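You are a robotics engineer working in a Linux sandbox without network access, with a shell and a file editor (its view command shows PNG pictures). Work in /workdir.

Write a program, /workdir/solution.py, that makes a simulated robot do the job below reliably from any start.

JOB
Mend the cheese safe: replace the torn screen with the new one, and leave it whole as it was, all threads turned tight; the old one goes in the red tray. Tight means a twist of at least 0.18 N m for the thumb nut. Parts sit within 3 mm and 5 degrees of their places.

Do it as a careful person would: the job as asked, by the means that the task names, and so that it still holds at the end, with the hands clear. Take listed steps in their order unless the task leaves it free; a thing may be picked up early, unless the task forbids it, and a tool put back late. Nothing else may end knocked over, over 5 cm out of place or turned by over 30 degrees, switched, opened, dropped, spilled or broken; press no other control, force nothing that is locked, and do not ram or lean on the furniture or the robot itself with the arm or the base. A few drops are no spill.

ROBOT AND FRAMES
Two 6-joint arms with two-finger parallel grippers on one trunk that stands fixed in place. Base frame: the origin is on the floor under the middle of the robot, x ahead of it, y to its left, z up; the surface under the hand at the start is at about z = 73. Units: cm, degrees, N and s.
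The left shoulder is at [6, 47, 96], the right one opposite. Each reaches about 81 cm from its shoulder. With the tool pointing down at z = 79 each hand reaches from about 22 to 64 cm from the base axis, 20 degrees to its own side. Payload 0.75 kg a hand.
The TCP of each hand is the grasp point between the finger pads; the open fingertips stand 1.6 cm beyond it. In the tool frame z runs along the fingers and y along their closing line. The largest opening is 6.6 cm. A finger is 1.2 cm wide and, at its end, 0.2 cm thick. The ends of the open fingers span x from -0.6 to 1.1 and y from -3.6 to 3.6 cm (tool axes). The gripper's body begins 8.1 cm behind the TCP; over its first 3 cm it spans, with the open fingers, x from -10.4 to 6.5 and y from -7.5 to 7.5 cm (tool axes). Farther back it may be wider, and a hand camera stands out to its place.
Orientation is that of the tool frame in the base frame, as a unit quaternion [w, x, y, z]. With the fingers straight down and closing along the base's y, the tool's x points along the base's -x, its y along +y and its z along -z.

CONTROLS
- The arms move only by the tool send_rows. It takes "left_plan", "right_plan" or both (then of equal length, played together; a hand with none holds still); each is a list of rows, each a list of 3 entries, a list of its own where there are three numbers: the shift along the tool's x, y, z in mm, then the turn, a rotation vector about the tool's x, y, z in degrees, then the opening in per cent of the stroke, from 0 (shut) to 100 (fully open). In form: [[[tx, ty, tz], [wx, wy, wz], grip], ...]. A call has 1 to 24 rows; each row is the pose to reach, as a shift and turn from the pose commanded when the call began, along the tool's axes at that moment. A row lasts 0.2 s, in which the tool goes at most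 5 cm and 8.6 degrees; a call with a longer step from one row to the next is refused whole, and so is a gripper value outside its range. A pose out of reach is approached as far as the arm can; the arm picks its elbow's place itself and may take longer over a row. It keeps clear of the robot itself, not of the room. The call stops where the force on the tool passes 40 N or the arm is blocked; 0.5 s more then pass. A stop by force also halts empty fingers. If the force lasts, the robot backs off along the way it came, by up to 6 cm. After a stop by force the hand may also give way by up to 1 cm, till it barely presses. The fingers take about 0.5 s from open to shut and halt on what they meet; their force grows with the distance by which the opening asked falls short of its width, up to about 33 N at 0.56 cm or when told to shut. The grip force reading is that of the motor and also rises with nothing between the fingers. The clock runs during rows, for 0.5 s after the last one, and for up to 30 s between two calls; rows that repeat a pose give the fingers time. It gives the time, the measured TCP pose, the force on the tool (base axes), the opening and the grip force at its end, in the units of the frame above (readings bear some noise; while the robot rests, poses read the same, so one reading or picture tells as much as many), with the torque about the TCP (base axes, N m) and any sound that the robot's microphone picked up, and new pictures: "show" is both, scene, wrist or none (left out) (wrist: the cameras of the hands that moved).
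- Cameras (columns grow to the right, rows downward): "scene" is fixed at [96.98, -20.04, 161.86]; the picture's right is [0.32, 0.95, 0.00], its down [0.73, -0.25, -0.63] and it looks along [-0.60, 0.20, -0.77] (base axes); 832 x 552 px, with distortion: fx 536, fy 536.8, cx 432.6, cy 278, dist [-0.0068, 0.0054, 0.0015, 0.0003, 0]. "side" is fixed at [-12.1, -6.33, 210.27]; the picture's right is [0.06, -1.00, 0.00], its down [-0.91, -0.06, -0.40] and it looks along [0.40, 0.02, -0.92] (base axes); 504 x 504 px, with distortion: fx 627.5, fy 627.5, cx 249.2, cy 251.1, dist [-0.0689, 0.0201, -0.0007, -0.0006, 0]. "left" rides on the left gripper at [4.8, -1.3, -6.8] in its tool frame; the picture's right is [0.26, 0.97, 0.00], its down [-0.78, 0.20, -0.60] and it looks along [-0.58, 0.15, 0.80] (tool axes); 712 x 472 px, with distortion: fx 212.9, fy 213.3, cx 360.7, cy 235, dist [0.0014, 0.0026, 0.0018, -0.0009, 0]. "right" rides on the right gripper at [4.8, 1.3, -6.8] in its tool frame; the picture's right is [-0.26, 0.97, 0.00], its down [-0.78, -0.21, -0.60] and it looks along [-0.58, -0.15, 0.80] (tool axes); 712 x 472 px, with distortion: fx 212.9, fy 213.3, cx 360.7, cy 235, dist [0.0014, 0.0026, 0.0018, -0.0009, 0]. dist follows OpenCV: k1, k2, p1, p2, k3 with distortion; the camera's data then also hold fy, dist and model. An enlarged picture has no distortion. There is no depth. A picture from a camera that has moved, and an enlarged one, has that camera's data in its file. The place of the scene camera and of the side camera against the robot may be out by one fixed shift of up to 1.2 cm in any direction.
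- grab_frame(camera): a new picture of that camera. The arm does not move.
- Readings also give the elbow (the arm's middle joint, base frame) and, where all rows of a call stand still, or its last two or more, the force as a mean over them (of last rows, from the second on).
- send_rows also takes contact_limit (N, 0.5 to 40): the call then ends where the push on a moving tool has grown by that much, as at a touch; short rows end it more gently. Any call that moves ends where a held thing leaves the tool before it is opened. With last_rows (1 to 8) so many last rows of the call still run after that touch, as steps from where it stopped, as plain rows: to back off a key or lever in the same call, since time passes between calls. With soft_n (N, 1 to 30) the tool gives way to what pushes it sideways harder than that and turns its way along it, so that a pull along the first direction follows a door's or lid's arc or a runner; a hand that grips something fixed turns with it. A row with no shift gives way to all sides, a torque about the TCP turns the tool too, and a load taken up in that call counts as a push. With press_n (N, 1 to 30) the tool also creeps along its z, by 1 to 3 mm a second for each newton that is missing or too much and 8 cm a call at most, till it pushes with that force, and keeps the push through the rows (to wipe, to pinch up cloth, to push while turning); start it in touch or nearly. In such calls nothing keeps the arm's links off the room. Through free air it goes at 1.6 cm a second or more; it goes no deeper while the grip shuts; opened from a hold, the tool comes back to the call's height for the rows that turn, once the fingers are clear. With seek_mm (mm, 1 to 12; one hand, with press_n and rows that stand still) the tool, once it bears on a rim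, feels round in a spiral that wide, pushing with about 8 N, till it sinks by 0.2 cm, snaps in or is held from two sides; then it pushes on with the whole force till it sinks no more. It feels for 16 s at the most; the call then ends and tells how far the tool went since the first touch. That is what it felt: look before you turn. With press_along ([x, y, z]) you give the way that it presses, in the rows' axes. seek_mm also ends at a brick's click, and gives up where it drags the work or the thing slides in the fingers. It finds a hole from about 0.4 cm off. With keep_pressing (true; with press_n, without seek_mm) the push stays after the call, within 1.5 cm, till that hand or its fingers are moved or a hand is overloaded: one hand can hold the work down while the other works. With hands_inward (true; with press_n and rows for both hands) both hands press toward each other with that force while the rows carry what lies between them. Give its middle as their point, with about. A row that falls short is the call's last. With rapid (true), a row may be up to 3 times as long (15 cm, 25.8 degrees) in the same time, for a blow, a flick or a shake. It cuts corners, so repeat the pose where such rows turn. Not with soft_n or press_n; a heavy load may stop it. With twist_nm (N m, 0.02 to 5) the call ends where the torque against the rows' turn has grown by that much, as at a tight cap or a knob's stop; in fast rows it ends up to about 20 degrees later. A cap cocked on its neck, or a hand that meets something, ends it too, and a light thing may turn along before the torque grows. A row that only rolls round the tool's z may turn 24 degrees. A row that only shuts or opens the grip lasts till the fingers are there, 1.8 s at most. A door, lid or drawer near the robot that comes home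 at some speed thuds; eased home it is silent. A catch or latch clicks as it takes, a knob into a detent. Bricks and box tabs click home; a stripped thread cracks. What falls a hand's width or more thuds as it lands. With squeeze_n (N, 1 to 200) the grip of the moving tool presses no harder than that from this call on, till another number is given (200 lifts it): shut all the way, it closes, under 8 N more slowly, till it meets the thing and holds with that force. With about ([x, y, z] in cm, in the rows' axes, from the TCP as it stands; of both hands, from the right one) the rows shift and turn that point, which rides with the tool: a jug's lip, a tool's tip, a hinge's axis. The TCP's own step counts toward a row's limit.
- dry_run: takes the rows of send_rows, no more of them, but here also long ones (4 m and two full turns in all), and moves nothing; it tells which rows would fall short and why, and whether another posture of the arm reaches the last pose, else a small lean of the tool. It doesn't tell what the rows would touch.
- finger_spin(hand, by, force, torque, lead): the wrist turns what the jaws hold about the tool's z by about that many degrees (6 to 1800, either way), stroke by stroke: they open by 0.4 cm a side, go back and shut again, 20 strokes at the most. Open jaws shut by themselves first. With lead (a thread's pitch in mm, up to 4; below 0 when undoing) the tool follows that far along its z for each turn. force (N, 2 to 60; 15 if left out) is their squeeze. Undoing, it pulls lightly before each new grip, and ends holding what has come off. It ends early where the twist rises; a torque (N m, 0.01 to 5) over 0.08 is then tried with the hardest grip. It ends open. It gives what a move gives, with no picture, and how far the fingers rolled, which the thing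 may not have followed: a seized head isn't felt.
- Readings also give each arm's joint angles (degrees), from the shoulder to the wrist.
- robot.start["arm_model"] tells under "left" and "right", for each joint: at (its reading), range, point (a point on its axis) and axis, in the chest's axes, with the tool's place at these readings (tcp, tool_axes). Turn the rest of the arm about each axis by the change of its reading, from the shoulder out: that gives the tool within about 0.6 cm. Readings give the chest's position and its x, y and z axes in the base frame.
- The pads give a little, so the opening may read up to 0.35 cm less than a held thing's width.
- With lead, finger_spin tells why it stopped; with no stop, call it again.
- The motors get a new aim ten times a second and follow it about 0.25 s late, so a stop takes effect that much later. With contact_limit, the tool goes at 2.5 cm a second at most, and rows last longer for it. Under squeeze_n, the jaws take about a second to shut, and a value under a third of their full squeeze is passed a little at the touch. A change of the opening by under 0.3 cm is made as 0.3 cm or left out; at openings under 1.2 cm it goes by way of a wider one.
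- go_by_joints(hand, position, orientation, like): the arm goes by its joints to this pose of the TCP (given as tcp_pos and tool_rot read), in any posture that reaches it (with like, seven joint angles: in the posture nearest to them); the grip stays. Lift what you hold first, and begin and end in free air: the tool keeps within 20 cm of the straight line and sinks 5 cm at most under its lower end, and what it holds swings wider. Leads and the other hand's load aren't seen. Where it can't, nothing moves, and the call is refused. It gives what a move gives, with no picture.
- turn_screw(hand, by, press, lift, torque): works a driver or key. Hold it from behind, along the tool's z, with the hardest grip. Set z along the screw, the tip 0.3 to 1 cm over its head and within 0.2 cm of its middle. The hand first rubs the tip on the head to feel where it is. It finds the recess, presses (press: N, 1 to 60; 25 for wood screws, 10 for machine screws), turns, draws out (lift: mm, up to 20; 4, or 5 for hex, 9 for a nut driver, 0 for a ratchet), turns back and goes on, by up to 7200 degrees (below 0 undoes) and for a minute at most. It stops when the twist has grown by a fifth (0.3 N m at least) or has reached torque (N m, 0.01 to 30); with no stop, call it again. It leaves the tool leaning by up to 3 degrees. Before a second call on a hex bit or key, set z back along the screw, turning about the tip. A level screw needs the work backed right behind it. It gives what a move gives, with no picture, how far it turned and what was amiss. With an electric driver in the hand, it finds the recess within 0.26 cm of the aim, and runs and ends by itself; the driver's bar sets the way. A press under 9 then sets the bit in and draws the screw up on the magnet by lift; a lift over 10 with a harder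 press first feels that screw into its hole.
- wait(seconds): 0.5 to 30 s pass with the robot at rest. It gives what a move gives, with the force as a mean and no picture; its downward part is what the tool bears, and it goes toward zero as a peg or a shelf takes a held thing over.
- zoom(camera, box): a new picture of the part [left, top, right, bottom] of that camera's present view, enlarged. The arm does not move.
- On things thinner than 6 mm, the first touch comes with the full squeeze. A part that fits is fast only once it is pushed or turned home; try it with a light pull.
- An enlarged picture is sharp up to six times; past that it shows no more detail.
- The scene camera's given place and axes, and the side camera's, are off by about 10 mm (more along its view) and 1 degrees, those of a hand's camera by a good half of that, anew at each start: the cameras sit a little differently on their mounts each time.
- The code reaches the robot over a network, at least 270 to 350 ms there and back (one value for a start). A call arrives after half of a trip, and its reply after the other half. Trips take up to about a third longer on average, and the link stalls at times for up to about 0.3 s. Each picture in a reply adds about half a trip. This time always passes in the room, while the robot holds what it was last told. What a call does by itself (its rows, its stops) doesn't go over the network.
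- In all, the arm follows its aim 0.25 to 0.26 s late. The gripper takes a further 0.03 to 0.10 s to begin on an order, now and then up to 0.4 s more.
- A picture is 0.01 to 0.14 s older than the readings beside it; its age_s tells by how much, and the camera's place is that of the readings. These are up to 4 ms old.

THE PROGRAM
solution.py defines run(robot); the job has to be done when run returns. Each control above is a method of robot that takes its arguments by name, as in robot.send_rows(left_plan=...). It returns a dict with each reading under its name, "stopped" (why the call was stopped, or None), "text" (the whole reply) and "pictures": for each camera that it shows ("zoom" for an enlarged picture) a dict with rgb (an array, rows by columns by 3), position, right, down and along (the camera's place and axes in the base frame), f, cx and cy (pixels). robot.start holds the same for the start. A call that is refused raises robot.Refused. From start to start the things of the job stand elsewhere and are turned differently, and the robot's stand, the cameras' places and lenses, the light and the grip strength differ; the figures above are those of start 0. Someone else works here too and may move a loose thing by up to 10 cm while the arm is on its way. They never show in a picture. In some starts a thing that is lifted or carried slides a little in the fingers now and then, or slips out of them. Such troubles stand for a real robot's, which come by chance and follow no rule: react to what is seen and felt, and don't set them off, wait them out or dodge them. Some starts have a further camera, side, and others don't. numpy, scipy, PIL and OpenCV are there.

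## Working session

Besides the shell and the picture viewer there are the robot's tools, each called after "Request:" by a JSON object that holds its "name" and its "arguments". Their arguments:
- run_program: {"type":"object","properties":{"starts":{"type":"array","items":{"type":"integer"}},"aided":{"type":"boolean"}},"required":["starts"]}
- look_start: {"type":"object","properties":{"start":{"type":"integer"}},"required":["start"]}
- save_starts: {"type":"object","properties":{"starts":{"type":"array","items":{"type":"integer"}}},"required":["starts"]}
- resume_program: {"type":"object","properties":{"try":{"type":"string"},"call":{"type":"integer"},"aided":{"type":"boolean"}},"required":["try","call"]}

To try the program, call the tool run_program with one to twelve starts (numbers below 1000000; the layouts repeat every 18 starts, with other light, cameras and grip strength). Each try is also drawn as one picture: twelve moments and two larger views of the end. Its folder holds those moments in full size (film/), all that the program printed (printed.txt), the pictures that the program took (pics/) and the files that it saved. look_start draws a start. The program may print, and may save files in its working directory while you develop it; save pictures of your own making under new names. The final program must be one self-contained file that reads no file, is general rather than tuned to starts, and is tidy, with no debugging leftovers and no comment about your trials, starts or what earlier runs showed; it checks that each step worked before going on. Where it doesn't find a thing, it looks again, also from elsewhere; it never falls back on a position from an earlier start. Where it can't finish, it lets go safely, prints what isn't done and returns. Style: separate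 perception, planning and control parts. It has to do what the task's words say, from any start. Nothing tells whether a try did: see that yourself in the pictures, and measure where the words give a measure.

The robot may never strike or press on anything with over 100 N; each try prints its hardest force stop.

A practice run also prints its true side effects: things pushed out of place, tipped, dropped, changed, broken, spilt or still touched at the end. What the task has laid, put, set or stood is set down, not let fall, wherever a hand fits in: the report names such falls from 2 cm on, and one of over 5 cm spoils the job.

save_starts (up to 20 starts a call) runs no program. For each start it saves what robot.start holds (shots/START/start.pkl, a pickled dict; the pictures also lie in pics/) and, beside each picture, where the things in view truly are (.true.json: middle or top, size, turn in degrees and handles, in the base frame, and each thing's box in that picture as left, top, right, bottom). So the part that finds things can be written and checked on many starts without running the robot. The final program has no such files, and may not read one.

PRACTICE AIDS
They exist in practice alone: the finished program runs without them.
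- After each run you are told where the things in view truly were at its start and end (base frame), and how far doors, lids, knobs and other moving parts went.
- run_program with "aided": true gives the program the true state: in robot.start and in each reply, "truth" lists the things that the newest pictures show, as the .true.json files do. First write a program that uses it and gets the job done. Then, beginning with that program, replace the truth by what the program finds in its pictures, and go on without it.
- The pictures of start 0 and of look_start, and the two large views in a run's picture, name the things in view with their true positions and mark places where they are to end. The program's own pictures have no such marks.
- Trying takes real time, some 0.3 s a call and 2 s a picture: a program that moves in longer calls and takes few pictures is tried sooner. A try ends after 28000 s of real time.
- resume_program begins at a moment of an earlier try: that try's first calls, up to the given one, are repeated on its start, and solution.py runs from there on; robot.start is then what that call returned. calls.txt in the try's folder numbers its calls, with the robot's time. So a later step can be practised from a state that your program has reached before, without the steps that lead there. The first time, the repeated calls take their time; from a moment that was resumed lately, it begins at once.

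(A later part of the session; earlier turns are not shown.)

```bash
cd /workdir; ls; wc -l src/*.py dev/*.py; cat src/i_job.py
```

```text
bak
dev
mont.py
pics
runs
shots
solution.py
src
start0
tab.py
   179 src/a_geometry.py
   170 src/b_shapes.py
   222 src/c_picture.py
   183 src/d_world.py
    81 src/e_search.py
   348 src/f_plan.py
   158 src/g_control.py
   256 src/h_crew.py
   447 src/i_job.py
    28 dev/core.py
    22 dev/ex.py
   126 dev/harness.py
    73 dev/lib0.py
   110 dev/old_control.py
     5 dev/short.py
    17 dev/t1.py
    12 dev/t10.py
    20 dev/t11.py
    14 dev/t12.py
    32 dev/t13.py
    21 dev/t14.py
    19 dev/t15.py
    15 dev/t16.py
    22 dev/t17.py
    37 dev/t18.py
    35 dev/t19.py
    22 dev/t2.py
    16 dev/t20.py
    12 dev/t21.py
    13 dev/t22.py
    21 dev/t23.py
     6 dev/t24.py
    27 dev/t3.py
    15 dev/t4.py
    37 dev/t5.py
    12 dev/t6.py
    40 dev/t7.py
    18 dev/t8.py
     8 dev/t9.py
    18 dev/v.py
    92 dev/vis0.py
  3009 total
# ======================================================================== the job

class Job(Crew):
    """The steps of the mending, in their order. Each can be taken up again from wherever it was broken off."""
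    TOUR = [(0, 20, 0, 16), (35, 25, 60, 14), (0, 10, 130, 13), (-35, 25, 0, 14), (0, 15, -70, 13),
            (0, 15, -130, 13), (0, 35, 0, 15)]
    NUTS = ("first nut", "second nut")
    TIGHT, FIRM = 0.18, 0.28

    def __init__(self, robot):
        super().__init__(robot)
        self.slot, self.studs, self.lost = None, {}, {}
        self.undone = dict.fromkeys(self.NUTS, 0.0)

    def steps(self):
        first, second = self.NUTS
        return [("find the safe", self.find_safe), ("find the new screen and the tray", self.find_rest),
                ("take off the first nut", self.take_off, first), ("take off the second nut", self.take_off, second),
                ("take off the roof", self.take_off_roof), ("pull out the torn screen", self.pull_screen),
                ("lay the torn screen in the tray", self.lay_screen), ("put in the new screen", self.put_in_screen),
                ("put the roof back", self.put_on_roof),
                ("put the second nut back", self.put_on, second), ("tighten the second nut", self.tighten, second),
                ("put the first nut back", self.put_on, first), ("tighten the first nut", self.tighten, first),
                ("draw the hands clear", self.retire)]

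    def parent(self, name):
        return self.world.things[name].parent

    # -------------------------------------------------------------------- setbacks

    def attempt(self, step, *args):
        """Do a step; after a setback, get clear, find what has gone astray and do it again."""
        for tries_left in range(4, -1, -1):
            try:
                for name in list(self.lost):
                    self.find_again(name)
                return step(*args)
            except Trouble as trouble:
                NOTE("SETBACK", repr(trouble))
                self.take_stock(trouble)
                if not tries_left:
                    raise

    def take_stock(self, trouble):
        world = self.world
        for side, arm in self.arms.items():
            arm.take_in(self.robot.wait(seconds=0.5))
            if arm.loaded and arm.empty:
                arm.loaded = False
                for name in world.held(side):
                    self.lost[name] = world.pose(name)
                    world.put(name, "table", self.AWAY, np.zeros(6))
        if isinstance(trouble, Moved) and self.parent(trouble.name) == "table":
            self.lost[trouble.name] = world.pose(trouble.name)
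        for side in OTHER:
            try:
                self.withdraw(side)
            except Stopped:
                continue

    def seats(self, name):
        """The places in other things where a part may sit."""
        if name in self.studs:
            return [("safe", self.studs[name] @ shift(z=THREAD))]
        if name == "roof":
            return [("safe", ROOF_SEAT @ frame(rot_z(turn))) for turn in (0, 180)]
        if name in ("torn screen", "new screen"):
            return [("safe", SLOTS[self.slot]), ("holder", HOLDER_SLOT)]
        return []

    def find_again(self, name):
        """Find a thing that has been moved or has slipped from a hand."""
        world, last, shape = self.world, self.lost[name], self.world.shape(name)
        for parent, seat in self.seats(name):
            if norm((world.pose(parent) @ seat - last)[:2, 3]) < 1.5:
                world.put(name, parent, seat, (0.1, 0.1, 0.3, 1, 1, 0.3), shape)
                if all(picture and world.observe(picture, name, search=True) for picture in self.views(name)):
                    del self.lost[name]
                    return
        area = near(last[:3, 3], 30)
        if name == "holder":
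            world.forget("new screen")
            self.find_holder(area)
        elif name in ("safe", "tray"):
            self.find(name, shape, area=area)
            turn = 90 * round((heading(last[:3, 0]) - heading(world.pose(name)[:3, 0])) / 90)
            world.put(name, "table", world.within("table", name) @ frame(rot_z(turn)), on_table(0.15, 0.6))
        else:
            self.find(name, shape, (2, 2, 0.6, 6, 6, 5 * (shape is not NUT)), area)
        NOTE("found", name, step_of(world.pose(name)))
        del self.lost[name]

    # -------------------------------------------------------------------- looking round

    def find_safe(self):
        """Find the safe, and learn the arms' and cameras' errors by looking at it from many sides."""
        world = self.world
        self.find("safe", SHUT_SAFE)
        for side in self.plan.by_distance(world.pose("safe")[:3, 3]):
            self.retire(OTHER[side])
            for index, (swing, lean, roll, distance) in enumerate(self.TOUR):
                middle = apply(world.pose("safe"), (0, 0, ROOF_TOP))
                picture = self.regard(side, middle, distance, bearings=[self.plan.bearing(side, middle) + swing],
                                      leans=range(lean, 58, 3), rolls=[roll])
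                if picture:
                    if index == 0:
                        world.balance(picture)
                    if index in (0, 3):
                        world.observe(picture, side)
                    if not world.observe(picture, "safe", search=index < 3):
                        self.confirm(picture, "safe")
        self.retire()
        for camera in set(world.cameras) - set(OTHER):
            picture = self.look(camera)
            world.observe(picture, "safe", search=True)
            world.balance(picture)
        world.reshape("safe", ROOFED_SAFE)
        self.studs = dict(zip(self.NUTS, sorted(STUDS, key=lambda stud: -min(
            norm((world.pose("safe") @ stud)[:3, 3] - arm.shoulder) for arm in world.arms.values()))))
        for nut, stud in self.studs.items():
            world.put(nut, "safe", stud, (0.08, 0.08, 0.02, 0, 0, 0), NUT)

    def find_holder(self, area):
        self.find("holder", FULL_HOLDER, area=area)
        self.world.reshape("holder", HOLDER)
        self.world.put("new screen", "holder", HOLDER_SLOT, (0.1, 0.1, 0.05, 0, 1.5, 0.3), SCREEN)

    def find_rest(self):
        world = self.world
        area = (GRID[..., 0] > 18) & ~near(world.pose("safe")[:3, 3], 11)
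        self.find_holder(area)
        self.find("tray", TRAY, area=area)
        self.retire()
        for camera in set(world.cameras) - set(OTHER):
            picture = self.look(camera)
            for name in ("tray", "holder", "new screen"):
                world.observe(picture, name, search=name != "new screen")
        self.plan.bare = bare_table(self.survey())
        world.put("roof", "safe", ROOF_SEAT, np.zeros(6), ROOF)
        place = self.plan.upright_hold(knob_grip, "roof", 3.6, self.roof_parking, self.NUTS)[-1]
        world.forget("roof")
        world.put("room for the roof", "table", inv(world.pose("table")) @ place, np.zeros(6), Shape([], ROOF.bulk, []))

    def take(self, name, grip, goal, width):
        """Have a round part in a hand that can bring it to a goal. Returns that hand and the goal's place."""
        world, side = self.world, self.parent(name)
        if side in OTHER:
            self.feel(side, name)
            place = goal(side, world.within(name, side))
            if place is not None:
                return side, place
            self.park(side, name)
        side, yaw, lean, place = self.plan.upright_hold(grip, name, 3.6, goal)
        NOTE("take", name, side, yaw, lean)
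        self.retire(OTHER[side])
        self.approach(side, name, lambda pose: unturned(pose) @ grip(yaw, lean), width + 2)
        self.grasp(side, name, width)
        arm = self.arms[side]
        arm.draw_up(3.6, 0.4)
        self.feel(side, name)
        arm.go(self.plan.overhead(side, arm.pose, arm.pose[2, 3] + 2), 1.0)
        return side, place

    def park(self, side, name):
        place = self.plan.parking(side, name, self.world.within(name, side), extent(self.world.shape(name))[0] + 0.3)
        if place is None:
            raise Trouble(f"there is no room on the table for the {name}")
        self.set_down(side, name, place, 4.6)

    # -------------------------------------------------------------------- nuts

    def height(self, nut):
        """How far a nut stands over the roof."""
        return self.world.within("safe", nut)[2, 3] - ROOF_TOP

    def begin_strokes(self, nut):
        """Bring one hand round a nut, with the other bearing on the roof so that the safe stays put."""
        world, plan = self.world, self.plan.strokes(nut)
        NOTE("plan", plan.side, plan.lean, plan.yaws[0], plan.yaws[-1])
        helper, touch = self.arms[OTHER[plan.side]], inv(world.pose("safe")) @ plan.helper
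        self.retire(plan.side)
        helper.open_to(0)
        self.travel(helper.side, shift(z=4) @ plan.helper)
        self.confirm(self.look(helper.side), "safe")
        helper.go(shift(z=0.8) @ world.pose("safe") @ touch, 1.0)
        helper.go(shift(z=-1.0) @ world.pose("safe") @ touch, 0.3, free=False)
        self.approach(plan.side, nut, lambda _: self.on_nut(nut, plan, np.median(plan.yaws)), 4.0)
        return plan

    def end_strokes(self, plan):
        self.arms[OTHER[plan.side]].rise(3, 0.8, free=False)
        self.retire(OTHER[plan.side])

    def on_nut(self, nut, plan, yaw):
        return shift(*self.world.pose(nut)[:3, 3]) @ nut_grip(yaw, plan.lean, self.height(nut))

    def swing(self, nut, plan, last):
        """Let go of a nut and go round it with open fingers, then see where it stands."""
        arm, pace, middle = self.arms[plan.side], 8 if plan.lean else 20, np.median(plan.yaws)
        first = middle + wrap(heading(arm.pose[:3, 1]) - 90 - middle)
        arm.open_to(4.0)
        yaws = np.linspace(first, last, int(abs(last - first) / pace) + 2)[1:]
        arm.send(arm.commands_for([self.on_nut(nut, plan, yaw) for yaw in yaws], 1.2 * pace), rapid=True, show="wrist")
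        self.world.belief.loosen(nut, (0.01, 0.01, 0.1, 0, 0, 0))
        self.confirm(self.world.picture(plan.side, arm.reply["pictures"][plan.side]), nut)
        arm.settle(self.on_nut(nut, plan, last), 0.25, 0.25, 3)

    def stroke(self, nut, plan, first, last, home, **guard):
        """Take hold of a nut and turn it along its thread, steering it towards the place where it belongs."""
        arm, pace = self.arms[plan.side], 8 if plan.lean else 20
        self.swing(nut, plan, first)
        stray = (home - self.world.pose(nut)[:3, 3]) * (1, 1, 0)
        stray *= 0.45 / max(norm(stray), 0.45)
        climb = np.array([0, 0, PITCH * (last - first) / 360])
        poses = [shift(*climb * share + stray * min(1, 3 * share)) @ self.on_nut(nut, plan, first + share * (last - first))
                 for share in np.linspace(0, 1, int(abs(last - first) / pace) + 2)[1:]]
        commands = [arm.command] + arm.commands_for(poses, 1.2 * pace)
        arm.send(commands + commands[-1:], [0.0] * (len(commands) + 1), False, rapid=True, **guard)
        NOTE("stroke", nut, round(self.height(nut), 2), stray, arm.twist, arm.reading("force"), arm.opening)

    def take_off(self, nut):
        world = self.world
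        if self.parent(nut) == "safe":
            plan = self.begin_strokes(nut)
            arm, home = self.arms[plan.side], world.pose(nut)[:3, 3]
            while self.undone[nut] < THREAD + 0.3 * PITCH or self.height(nut) < THREAD / 2:
                if self.undone[nut] > 3 * THREAD:
                    raise Trouble(f"the {nut} does not come loose")
                self.stroke(nut, plan, plan.yaws[0], plan.yaws[-1], home)
                self.undone[nut] += PITCH * np.ptp(plan.yaws) / 360
            self.undone[nut] = THREAD - PITCH
            self.swing(nut, plan, np.median(plan.yaws))
            self.grasp(plan.side, nut, NUT_WIDTH)
            arm.draw_up(1.8, 0.3)
            arm.go(self.plan.overhead(plan.side, arm.pose, arm.pose[2, 3] + 3), 1.0)
            self.end_strokes(plan)
        if self.parent(nut) in OTHER:
            self.park(self.parent(nut), nut)
        world.put(nut + " stud", "safe", self.studs[nut], (0.1, 0.1, 0, 0, 0, 0), STUD)

    def put_on(self, nut):
        world, stud = self.world, nut + " stud"

        def goal(side, grip):
            top = world.pose(stud)[:3, 3] + (0, 0, THREAD)
            yaws = self.plan.bearing(side, top) - heading(-grip[:3, 0]) + np.array([0, -20, 20, -40, 40])
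            return self.plan.setting(side, grip, [frame(rot_z(yaw), top) for yaw in yaws], 2.5, [nut, stud])

        if self.parent(nut) != "safe":
            side, place = self.take(nut, nut_grip, goal, NUT_WIDTH)
            seat = frame((inv(world.pose("safe")) @ place)[:3, :3], self.studs[nut][:3, 3] + (0, 0, THREAD))
            self.fit_in(side, nut, shift(z=STUD_TOP - ROOF_TOP - THREAD) @ seat, NUT_FITTING)
            self.push_home(side, nut, seat)
            self.arms[side].open_to(4.2)
            world.put(nut, "safe", shift(*seat[:3, 3]), (0.08, 0.08, 0.1, 0, 0, 0))
            self.confirm(self.look(side), nut)
            self.arms[side].rise(4, 1.0)
        world.forget(stud)

    def nip(self, nut, plan, friction):
        """Turn a seated nut on in small steps with the hardest grip. Returns the highest twist that it took."""
        arm, first, twists = self.arms[plan.side], plan.yaws[-1], []
        self.swing(nut, plan, first)
        arm.shut()
        for yaw in first - np.arange(5, min(np.ptp(plan.yaws), 46), 5):
            arm.send(arm.commands_for([self.on_nut(nut, plan, yaw)]) * 2, free=False)
            twists.append((arm.twist - friction) / np.cos(np.radians(plan.lean)))
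            if sum(twist > self.FIRM for twist in twists) == 2 or twists[-1] < max(twists) - 0.1 > 0.1:
                break
        NOTE("nip", nut, self.height(nut), friction, np.array(twists))
        return max(twists)

    def tighten(self, nut):
        plan, world = self.begin_strokes(nut), self.world
        arm, home = self.arms[plan.side], world.pose(nut)[:3, 3]
        frictions, twists = [0.17], []
        while sum(twist > self.TIGHT + 0.03 for twist in twists) < 2:
            if len(frictions) * np.ptp(plan.yaws) > 720 * THREAD / PITCH or len(twists) > 15:
                raise Trouble(f"the {nut} does not get tight")
            try:
                if not twists or twists[-1] < self.TIGHT / 2:
                    self.stroke(nut, plan, plan.yaws[-1], plan.yaws[0], home, twist_nm=0.12)
                    if arm.twist < np.median(frictions) + 0.1 or self.height(nut) > 0.2:
                        frictions.append(arm.twist)
                        continue
            except Stopped:
                if "torque" not in arm.reply["stopped"]:
                    raise
            twists.append(self.nip(nut, plan, np.median(frictions)))
        self.swing(nut, plan, np.median(plan.yaws))
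        arm.rise(4, 1.0)
        self.end_strokes(plan)

    # -------------------------------------------------------------------- roof

    def roof_parking(self, side, grip):
        return self.plan.parking(side, "roof", grip, 9.6)

    def take_off_roof(self):
        world = self.world
        if "roof" not in world.things:
            world.forget("room for the roof")
            world.put("roof", "safe", ROOF_SEAT, (0.05, 0.05, 0.01, 0, 0, 0.3), ROOF)
            world.reshape("safe", open_safe())
        side, place = self.take("roof", knob_grip, self.roof_parking, KNOB_WIDTH)
        world.belief.loosen("safe", on_table(0.2, 1))
        self.set_down(side, "roof", place, 4.6)

    def put_on_roof(self):
        world = self.world

        def goal(side, grip):
            places = [world.pose("safe") @ ROOF_SEAT @ frame(rot_z(turn)) for turn in (0, 180)]
            places.sort(key=lambda place: abs(wrap(heading(-(place @ grip)[:3, 0]) - self.plan.bearing(side, place[:3, 3]))))
            return self.plan.setting(side, grip, places, 3.5, ["roof"])

        if self.parent("roof") != "safe":
            side, place = self.take("roof", knob_grip, goal, KNOB_WIDTH)
            seat = ROOF_SEAT @ frame(rot_z(180 * round(heading((inv(world.pose("safe")) @ place)[:3, 0]) / 180)))
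            self.fit_in(side, "roof", shift(z=STUD_TOP - POST_TOP) @ seat, ROOF_FITTING)
            self.push_home(side, "roof", seat)
            self.arms[side].open_to(4.6)
            world.put("roof", "safe", seat, (0.1, 0.1, 0.1, 0.5, 0.5, 0.5))
            self.arms[side].rise(3, 1.0)
            self.confirm(self.look(side), "roof")
            NOTE("seated", step_of(inv(seat) @ world.within("safe", "roof")))
        world.forget("roof")
        world.reshape("safe", ROOFED_SAFE)
        world.belief.loosen("safe", on_table(0.15, 0.6))

    # -------------------------------------------------------------------- screens

    def find_tear(self):
        """Look at the screens, the nearest first, till one shows a tear from two sides."""
        world = self.world
        for slot in sorted(range(4), key=lambda slot: (world.pose("safe") @ SLOTS[slot])[0, 3]):
            areas = []
            for swing in (-25, 25):
                mesh = world.pose("safe") @ SLOTS[slot] @ shift(z=8)
                facing = heading(mesh[:3, 0] * np.sign(mesh[0, 0] + 1e-6))
                for side in self.plan.by_distance(mesh[:3, 3]):
                    self.retire(OTHER[side])
                    picture = self.regard(side, mesh[:3, 3], 15, bearings=[facing + swing, facing + 180 + swing],
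                                          leans=(25, 15, 35, 45))
                    if picture:
                        self.confirm(picture, "safe")
                        areas.append(tear_area(world, picture, slot))
                        break
            NOTE("tear", slot, np.array(areas))
            if areas and min(areas) > 0.8:
                return slot
        raise Trouble("no screen shows a tear")

    def pull_screen(self):
        world, name = self.world, "torn screen"
        if self.slot is None:
            self.slot = self.find_tear()
            world.reshape("safe", open_safe(self.slot))
            world.put(name, "safe", SLOTS[self.slot], (0.04, 0.04, 0.03, 0, 0, 0), SCREEN)
        if self.parent(name) != "safe":
            return
        for side in self.plan.by_distance(world.pose("tray")[:3, 3])[::-1]:
            hold = self.plan.screen_hold(side, [self.plan.slot_stand(side, self.slot)])
            if hold:
                break
        else:
            raise Trouble("neither hand can pull the torn screen out")
        self.retire(OTHER[side])
        self.approach(side, name, lambda place: place @ hold[0], 3.0)
        self.grasp(side, name, SCREEN_THICK)
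        self.arms[side].draw_up(SCREEN_LIFT, 0.7)
        self.feel(side, name)

    def pass_over(self, name):
        """Pass a screen from the hand that holds it to the other, which takes it by a side bar."""
        world, giver = self.world, self.arms[self.parent(name)]
        taker = self.arms[OTHER[giver.side]]
        place, grip = self.plan.handover(giver.side, world.within(name, giver.side))
        self.retire(taker.side)
        self.travel(giver.side, self.holding(giver.side, name, place))
        self.feel(giver.side, name)
        taker.open_to(4.0)
        self.travel(taker.side, world.pose(name) @ grip @ shift(z=-7))
        for depth in (3, 0):
            world.belief.loosen(name, self.IN_HAND)
            world.observe(self.look(taker.side), name, search=depth > 0)
            taker.go(world.pose(name) @ grip @ shift(z=-depth), 1.0)
        world.observe(self.look(taker.side), name)
        taker.settle(world.pose(name) @ grip, 0.15, 0.15, 3)
        self.grasp(taker.side, name, SCREEN_THICK)
        giver.open_to(4.0)
        giver.go(giver.pose @ shift(z=-5), 1.0)
        self.retire(giver.side)

    def lay_screen(self):
        world, name = self.world, "torn screen"
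        self.pull_screen()
        if self.parent(name) not in OTHER:
            raise Trouble("the torn screen lies on the table")
        if abs(world.within(name, self.parent(name))[2, 3] - SCREEN_TALL / 2) > 3:
            self.pass_over(name)
        side = self.parent(name)
        arm = self.arms[side]
        self.feel(side, name)
        self.travel(side, shift(z=5) @ self.plan.laying(side, 4.0)[0])
        self.confirm(self.look(side), "tray")
        standing, path = self.plan.laying(side, 4.0)
        arm.go(shift(z=1) @ standing, 1.0)
        arm.go(shift(z=-0.1) @ standing, 0.3, free=False)
        arm.open_to(4.0)
        world.put(name, "tray", self.AWAY, np.zeros(6))
        arm.follow(path, free=False)
        self.look(side)
        self.retire(side)

    def put_in_screen(self):
        world, name = self.world, "new screen"
        if self.parent(name) == "holder":
            for side, slide in product(self.plan.by_distance(world.pose(name)[:3, 3]), (0, 0.7, 1.4, 2.5)):
                poses, lift, around = self.plan.slot_stand(side, self.slot, (0, 180))
                hold = self.plan.screen_hold(side, [([world.pose(name)], 3, self.plan.room(side, (name, OTHER[side]))),
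                                                    ([shift(z=slide) @ pose for pose in poses], lift - slide, around)])
                if hold:
                    break
            else:
                raise Trouble("neither hand can bring the new screen to the safe")
            self.end = inv(world.pose("safe")) @ hold[1][1]
            NOTE("hold", side, slide, step_of(hold[0]))
            self.retire(OTHER[side])
            self.approach(side, name, lambda place: place @ hold[0], 3.0)
            self.grasp(side, name, SCREEN_THICK)
            self.arms[side].draw_up(3, 0.5)
            self.withdraw(side)
        if self.parent(name) in OTHER:
            side, end = self.parent(name), self.end
            self.fit_in(side, name, shift(z=POST_TOP - end[2, 3]) @ end, SCREEN_FITTING)
            self.push_home(side, name, end)
            self.arms[side].open_to(2.5)
            seat = shift(z=SLOTS[self.slot][2, 3] - end[2, 3]) @ end
            world.put(name, "safe", seat, (0.05, 0.05, 0.4, 0, 0, 0))
            self.arms[side].rise(5, 1.0)
            self.confirm(self.look(side), name)
            NOTE("seated", step_of(inv(seat) @ world.within("safe", name)))
        if self.parent(name) != "safe":
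            raise Trouble("the new screen lies on the table")
        world.forget(name)
        world.reshape("safe", open_safe())
```

```bash
cd /workdir; cat src/h_crew.py
```

```text
class Moved(Trouble):
    """A thing is not where it was last seen."""

    def __init__(self, name):
        super().__init__(f"the {name} is not where it was")
        self.name = name


def on_table(across, turn):
    """The spread of a pose that is free only in the table's plane."""
    return across, across, 0, 0, 0, turn


def extent(shape):
    """A shape's half width and height."""
    top = np.vstack([solid.corners for solid in shape.bulk]).max(0)
    return top[:2].max(), top[2]


class Crew:
    """Both arms with their eyes: getting about, finding things, taking them and putting them down."""
    IN_HAND = np.array([0.15, 0.15, 0.15, 1.5, 1.5, 1.5])
    AWAY = shift(z=-100)

    def __init__(self, robot):
        self.robot, self.world = robot, World(robot.start)
        self.plan = Planner(self.world)
        self.arms = {side: Arm(robot, self.world, side) for side in OTHER}

    def look(self, camera):
        return self.world.picture(camera, self.robot.grab_frame(camera=camera)["pictures"][camera])

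    def travel(self, side, pose):
        if norm(step_of(inv(pose) @ self.arms[side].pose) / (1, 1, 1, 4, 4, 4)) > 1.5:
            path = self.plan.route(side, pose)
            if path is None:
                raise Trouble(f"there is no clear way for the {side} arm")
            self.arms[side].follow(path)

    def retire(self, *sides):
        for side in sides or OTHER:
            self.travel(side, self.plan.rest(side))

    def withdraw(self, side):
        """Let go of anything that is not being carried, and draw the hand up clear of everything."""
        arm = self.arms[side]
        if not arm.loaded and arm.grip == 0 and not arm.empty:
            arm.open_to(arm.opening + 1.5)
        way = self.plan.way_out(side)
        if norm(way[:3, 3] - arm.pose[:3, 3]) > 1:
            arm.go(way, 0.7, free=False)

    def regard(self, side, target, distance, **ways):
        """Point a hand's camera at a place. Returns its picture, or None if the arm cannot get there."""
        path = self.plan.view(side, target, distance, **ways)
        if path is None:
            return None
        self.arms[side].follow(path)
        return self.look(side)

    # -------------------------------------------------------------------- finding things

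    def survey(self, swing=0):
        """Pictures of the whole table from all cameras."""
        for side in OTHER:
            self.travel(side, self.plan.rest(side, swing))
        return [Survey(self.world, self.look(camera)) for camera in self.world.cameras]

    def find(self, name, shape, spread=on_table(2, 5), area=GRID[..., 0] > 18):
        """Search the table for a thing, and make sure of it from close by."""
        world = self.world
        world.put(name, "table", self.AWAY, np.zeros(6), shape)
        for other, thing in world.things.items():
            if thing.shape is shape and world.pose(other)[2, 3] > 0:
                area = area & ~near(world.pose(other)[:3, 3], 2.5)
        for swing in (0, 25, -25):
            tried = []
            for place in likely_places(self.survey(swing), shape, area):
                if all(norm(place[:2, 3] - other[:2, 3]) > 5 for other in tried):
                    tried.append(place)
                    world.put(name, "table", place, spread)
                    if self.inspect(name, spread, area):
                        return
                    world.put(name, "table", self.AWAY, np.zeros(6))
        raise Trouble(f"the {name} was not found")

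    def views(self, name):
        """Pictures of a thing from close by, from two sides."""
        world, (half, height) = self.world, extent(self.world.shape(name))
        side = min(self.plan.by_distance(world.pose(name)[:3, 3]), key=lambda side: self.arms[side].loaded)
        self.retire(OTHER[side])
        for swing in (0, 40):
            middle = apply(world.pose(name), (0, 0, 0.85 * height))
            bearings = [self.plan.bearing(side, middle) + turn for turn in (swing, -swing, 0)]
            yield self.regard(side, middle, 8 + half, bearings=bearings)

    def inspect(self, name, spread, area):
        """Whether a thing that a survey has shown is truly there."""
        world = self.world
        for index, picture in enumerate(self.views(name)):
            if picture and index == 0:
                around = area & near(world.pose(name)[:3, 3], 12)
                world.put(name, "table", Survey(world, picture).best_place(world.shape(name), around)[1], spread)
                if picture.camera not in world.gains:
                    world.balance(picture)
            if not picture or not world.observe(picture, name, search=True):
                return False
        return True

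    def confirm(self, picture, name):
        """Make sure that a thing is where it should be, and learn from it and from what it stands on."""
        world, root = self.world, self.world.root(name)
        for slack, search in ((on_table(0.12, 0.8), False), (on_table(0.8, 4), True)):
            world.belief.loosen(root, np.multiply(slack, world.belief.spread(root) > 0))
            fits = [world.observe(picture, each, search=search) for each in dict.fromkeys((root, name))]
            if fits[-1] or (search and root == "safe" and fits[0] and fits[0].count > 80):
                return
        raise Moved(root)

    # -------------------------------------------------------------------- taking and putting

    def approach(self, side, name, grip, opening):
        """Bring an open hand down round a thing. `grip` gives the hand's pose from the thing's."""
        arm = self.arms[side]

        def target(height=0.0):
            return shift(z=height) @ grip(self.world.pose(name))

        arm.open_to(opening)
        self.travel(side, self.plan.overhead(side, target(), target(7)[2, 3]))
        self.confirm(self.look(side), name)
        arm.go(target(2.8), 1.5)
        self.confirm(self.look(side), name)
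        arm.go(target(), 0.7)
        self.confirm(self.look(side), name)
        arm.settle(target(), 0.15, 0.15, 3)

    def grasp(self, side, name, width):
        arm = self.arms[side]
        arm.shut()
        NOTE("grasp", name, side, arm.opening, arm.reading("grip_force"))
        if not width - 0.45 < arm.opening < width + 0.25:
            arm.open_to(width + 2)
            raise Moved(self.world.root(name))
        arm.loaded = True
        self.world.attach(name, side, self.IN_HAND)
        self.feel(side, name)
        self.world.belief.loosen(side + " play", World.JOINT_PLAY)

    def feel(self, side, name):
        """See how a held thing lies in the hand. Returns the picture."""
        world, picture = self.world, self.look(side)
        spread = self.IN_HAND * (1, 1, 1, 1, 1, world.shape(name) is not NUT)
        world.attach(name, side, spread)
        if not world.observe(picture, name):
            world.belief.loosen(name, 3 * spread)
            world.observe(picture, name, search=True)
        return picture

    def holding(self, side, name, place):
        """The hand's pose that puts what it holds at `place`."""
        return place @ self.world.within(name, side)

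    def set_down(self, side, name, place, opening):
        arm, world = self.arms[side], self.world
        NOTE("park", name, place[:3, 3])
        self.travel(side, shift(z=6) @ self.holding(side, name, place))
        self.feel(side, name)
        arm.go(shift(z=1.2) @ self.holding(side, name, place), 1.2)
        self.feel(side, name)
        arm.go(shift(z=-0.45) @ self.holding(side, name, place), 0.3, free=False)
        place = levelled(world.within("table", name))
        arm.open_to(opening)
        world.put(name, "table", shift(z=-place[2, 3]) @ place, on_table(0.3, 2 * (world.shape(name) is not NUT)))
        arm.rise(6, 1.0)
        self.confirm(self.look(side), name)

    # -------------------------------------------------------------------- fitting things into the safe

    def watch(self, side, name):
        """See how a held thing stands on the safe, and return its pose there. A nut needs no second camera."""
        world, picture = self.world, self.feel(side, name)
        if world.shape(name) is NUT:
            self.confirm(picture, "safe")
        else:
            world.observe(picture, "safe")
            picture = self.look(OTHER[side])
            self.confirm(picture, "safe")
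            world.observe(picture, name)
        return world.within("safe", name)

    def over_safe(self, side, name, place, height=0.0):
        """The hand's pose that puts what it holds at some height over a place on the safe."""
        return shift(z=height) @ self.holding(side, name, self.world.pose("safe") @ place)

    def present(self, side, name, place):
        """Bring a held thing over a place on the safe, and the other hand to where it can look on."""
        world, watcher, half = self.world, OTHER[side], extent(self.world.shape(name))[0]
        above = self.over_safe(side, name, place)
        self.travel(side, self.plan.overhead(side, above, above[2, 3] + 3))
        self.feel(side, name)
        for swing in (-35, 35) * (world.shape(name) is not NUT):
            middle = (world.pose("safe") @ place)[:3, 3] - (0, 0, 0.4 * half)
            bearings = [self.plan.bearing(watcher, middle) + turn for turn in (swing, swing / 2, 0)]
            picture = self.regard(watcher, middle, 9 + 1.2 * half, bearings=bearings, leans=(60, 50, 40))
            if picture:
                self.confirm(picture, "safe")
                world.observe(self.feel(side, name), "safe")
                world.observe(picture, name)
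        self.watch(side, name)
        self.arms[side].go(self.over_safe(side, name, place, 1.4), 0.8)
        self.watch(side, name)

    def hover(self, side, name, place):
        """Ease a held thing down to a pose just over the safe."""
        for height in (0.45, 0.2, 0):
            self.arms[side].go(self.over_safe(side, name, place, height), 0.2)
            found = self.watch(side, name)
        NOTE("hover", name, step_of(inv(place) @ found))

    def coax(self, side, name, places):
        """Take a held thing through poses on the safe. Returns the pose that it has then."""
        arm = self.arms[side]
        arm.send(arm.commands_for([self.over_safe(side, name, place) for place in places]), free=False)
        found = self.watch(side, name)
        NOTE("coax", name, step_of(inv(places[-1]) @ found), arm.reading("force"))
        return found

    def fit_in(self, side, name, mouth, fitting):
        """Feel a held part through the mouth of its place, one end after the other."""
        self.present(side, name, mouth)
        for attempt in range(6):
            ends = np.roll(fitting.ends, attempt, 0)
            stages = feeling_in(mouth, fitting, ends[0])
            self.hover(side, name, stages[0][0])
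            for count, places in enumerate(stages, 1):
                heights = apply(inv(mouth) @ self.coax(side, name, places), ends)[:, 2]
                NOTE("ends", count, apply(inv(mouth) @ self.world.within("safe", name), ends).ravel() - ends.ravel())
                if heights[:count].max() > -0.25:
                    break
            else:
                return
            self.arms[side].draw_up(0.9 - heights.min(), 0.3)
            self.watch(side, name)
        raise Trouble(f"the {name} would not go into its place")

    def push_home(self, side, name, seat):
        """Slide a part that has entered its place down to its seat, in stages."""
        height = (inv(seat) @ self.world.within("safe", name))[2, 3]
        stages = np.linspace(height, -0.3, int(height / 3.2) + 2)
        for top, bottom in zip(stages, stages[1:]):
            found = inv(seat) @ self.coax(side, name, raised(seat, *np.linspace(top, bottom, 10)[1:]))
            if found[2, 3] > max(bottom + 0.9, 0.35):
                raise Trouble(f"the {name} has jammed")
```

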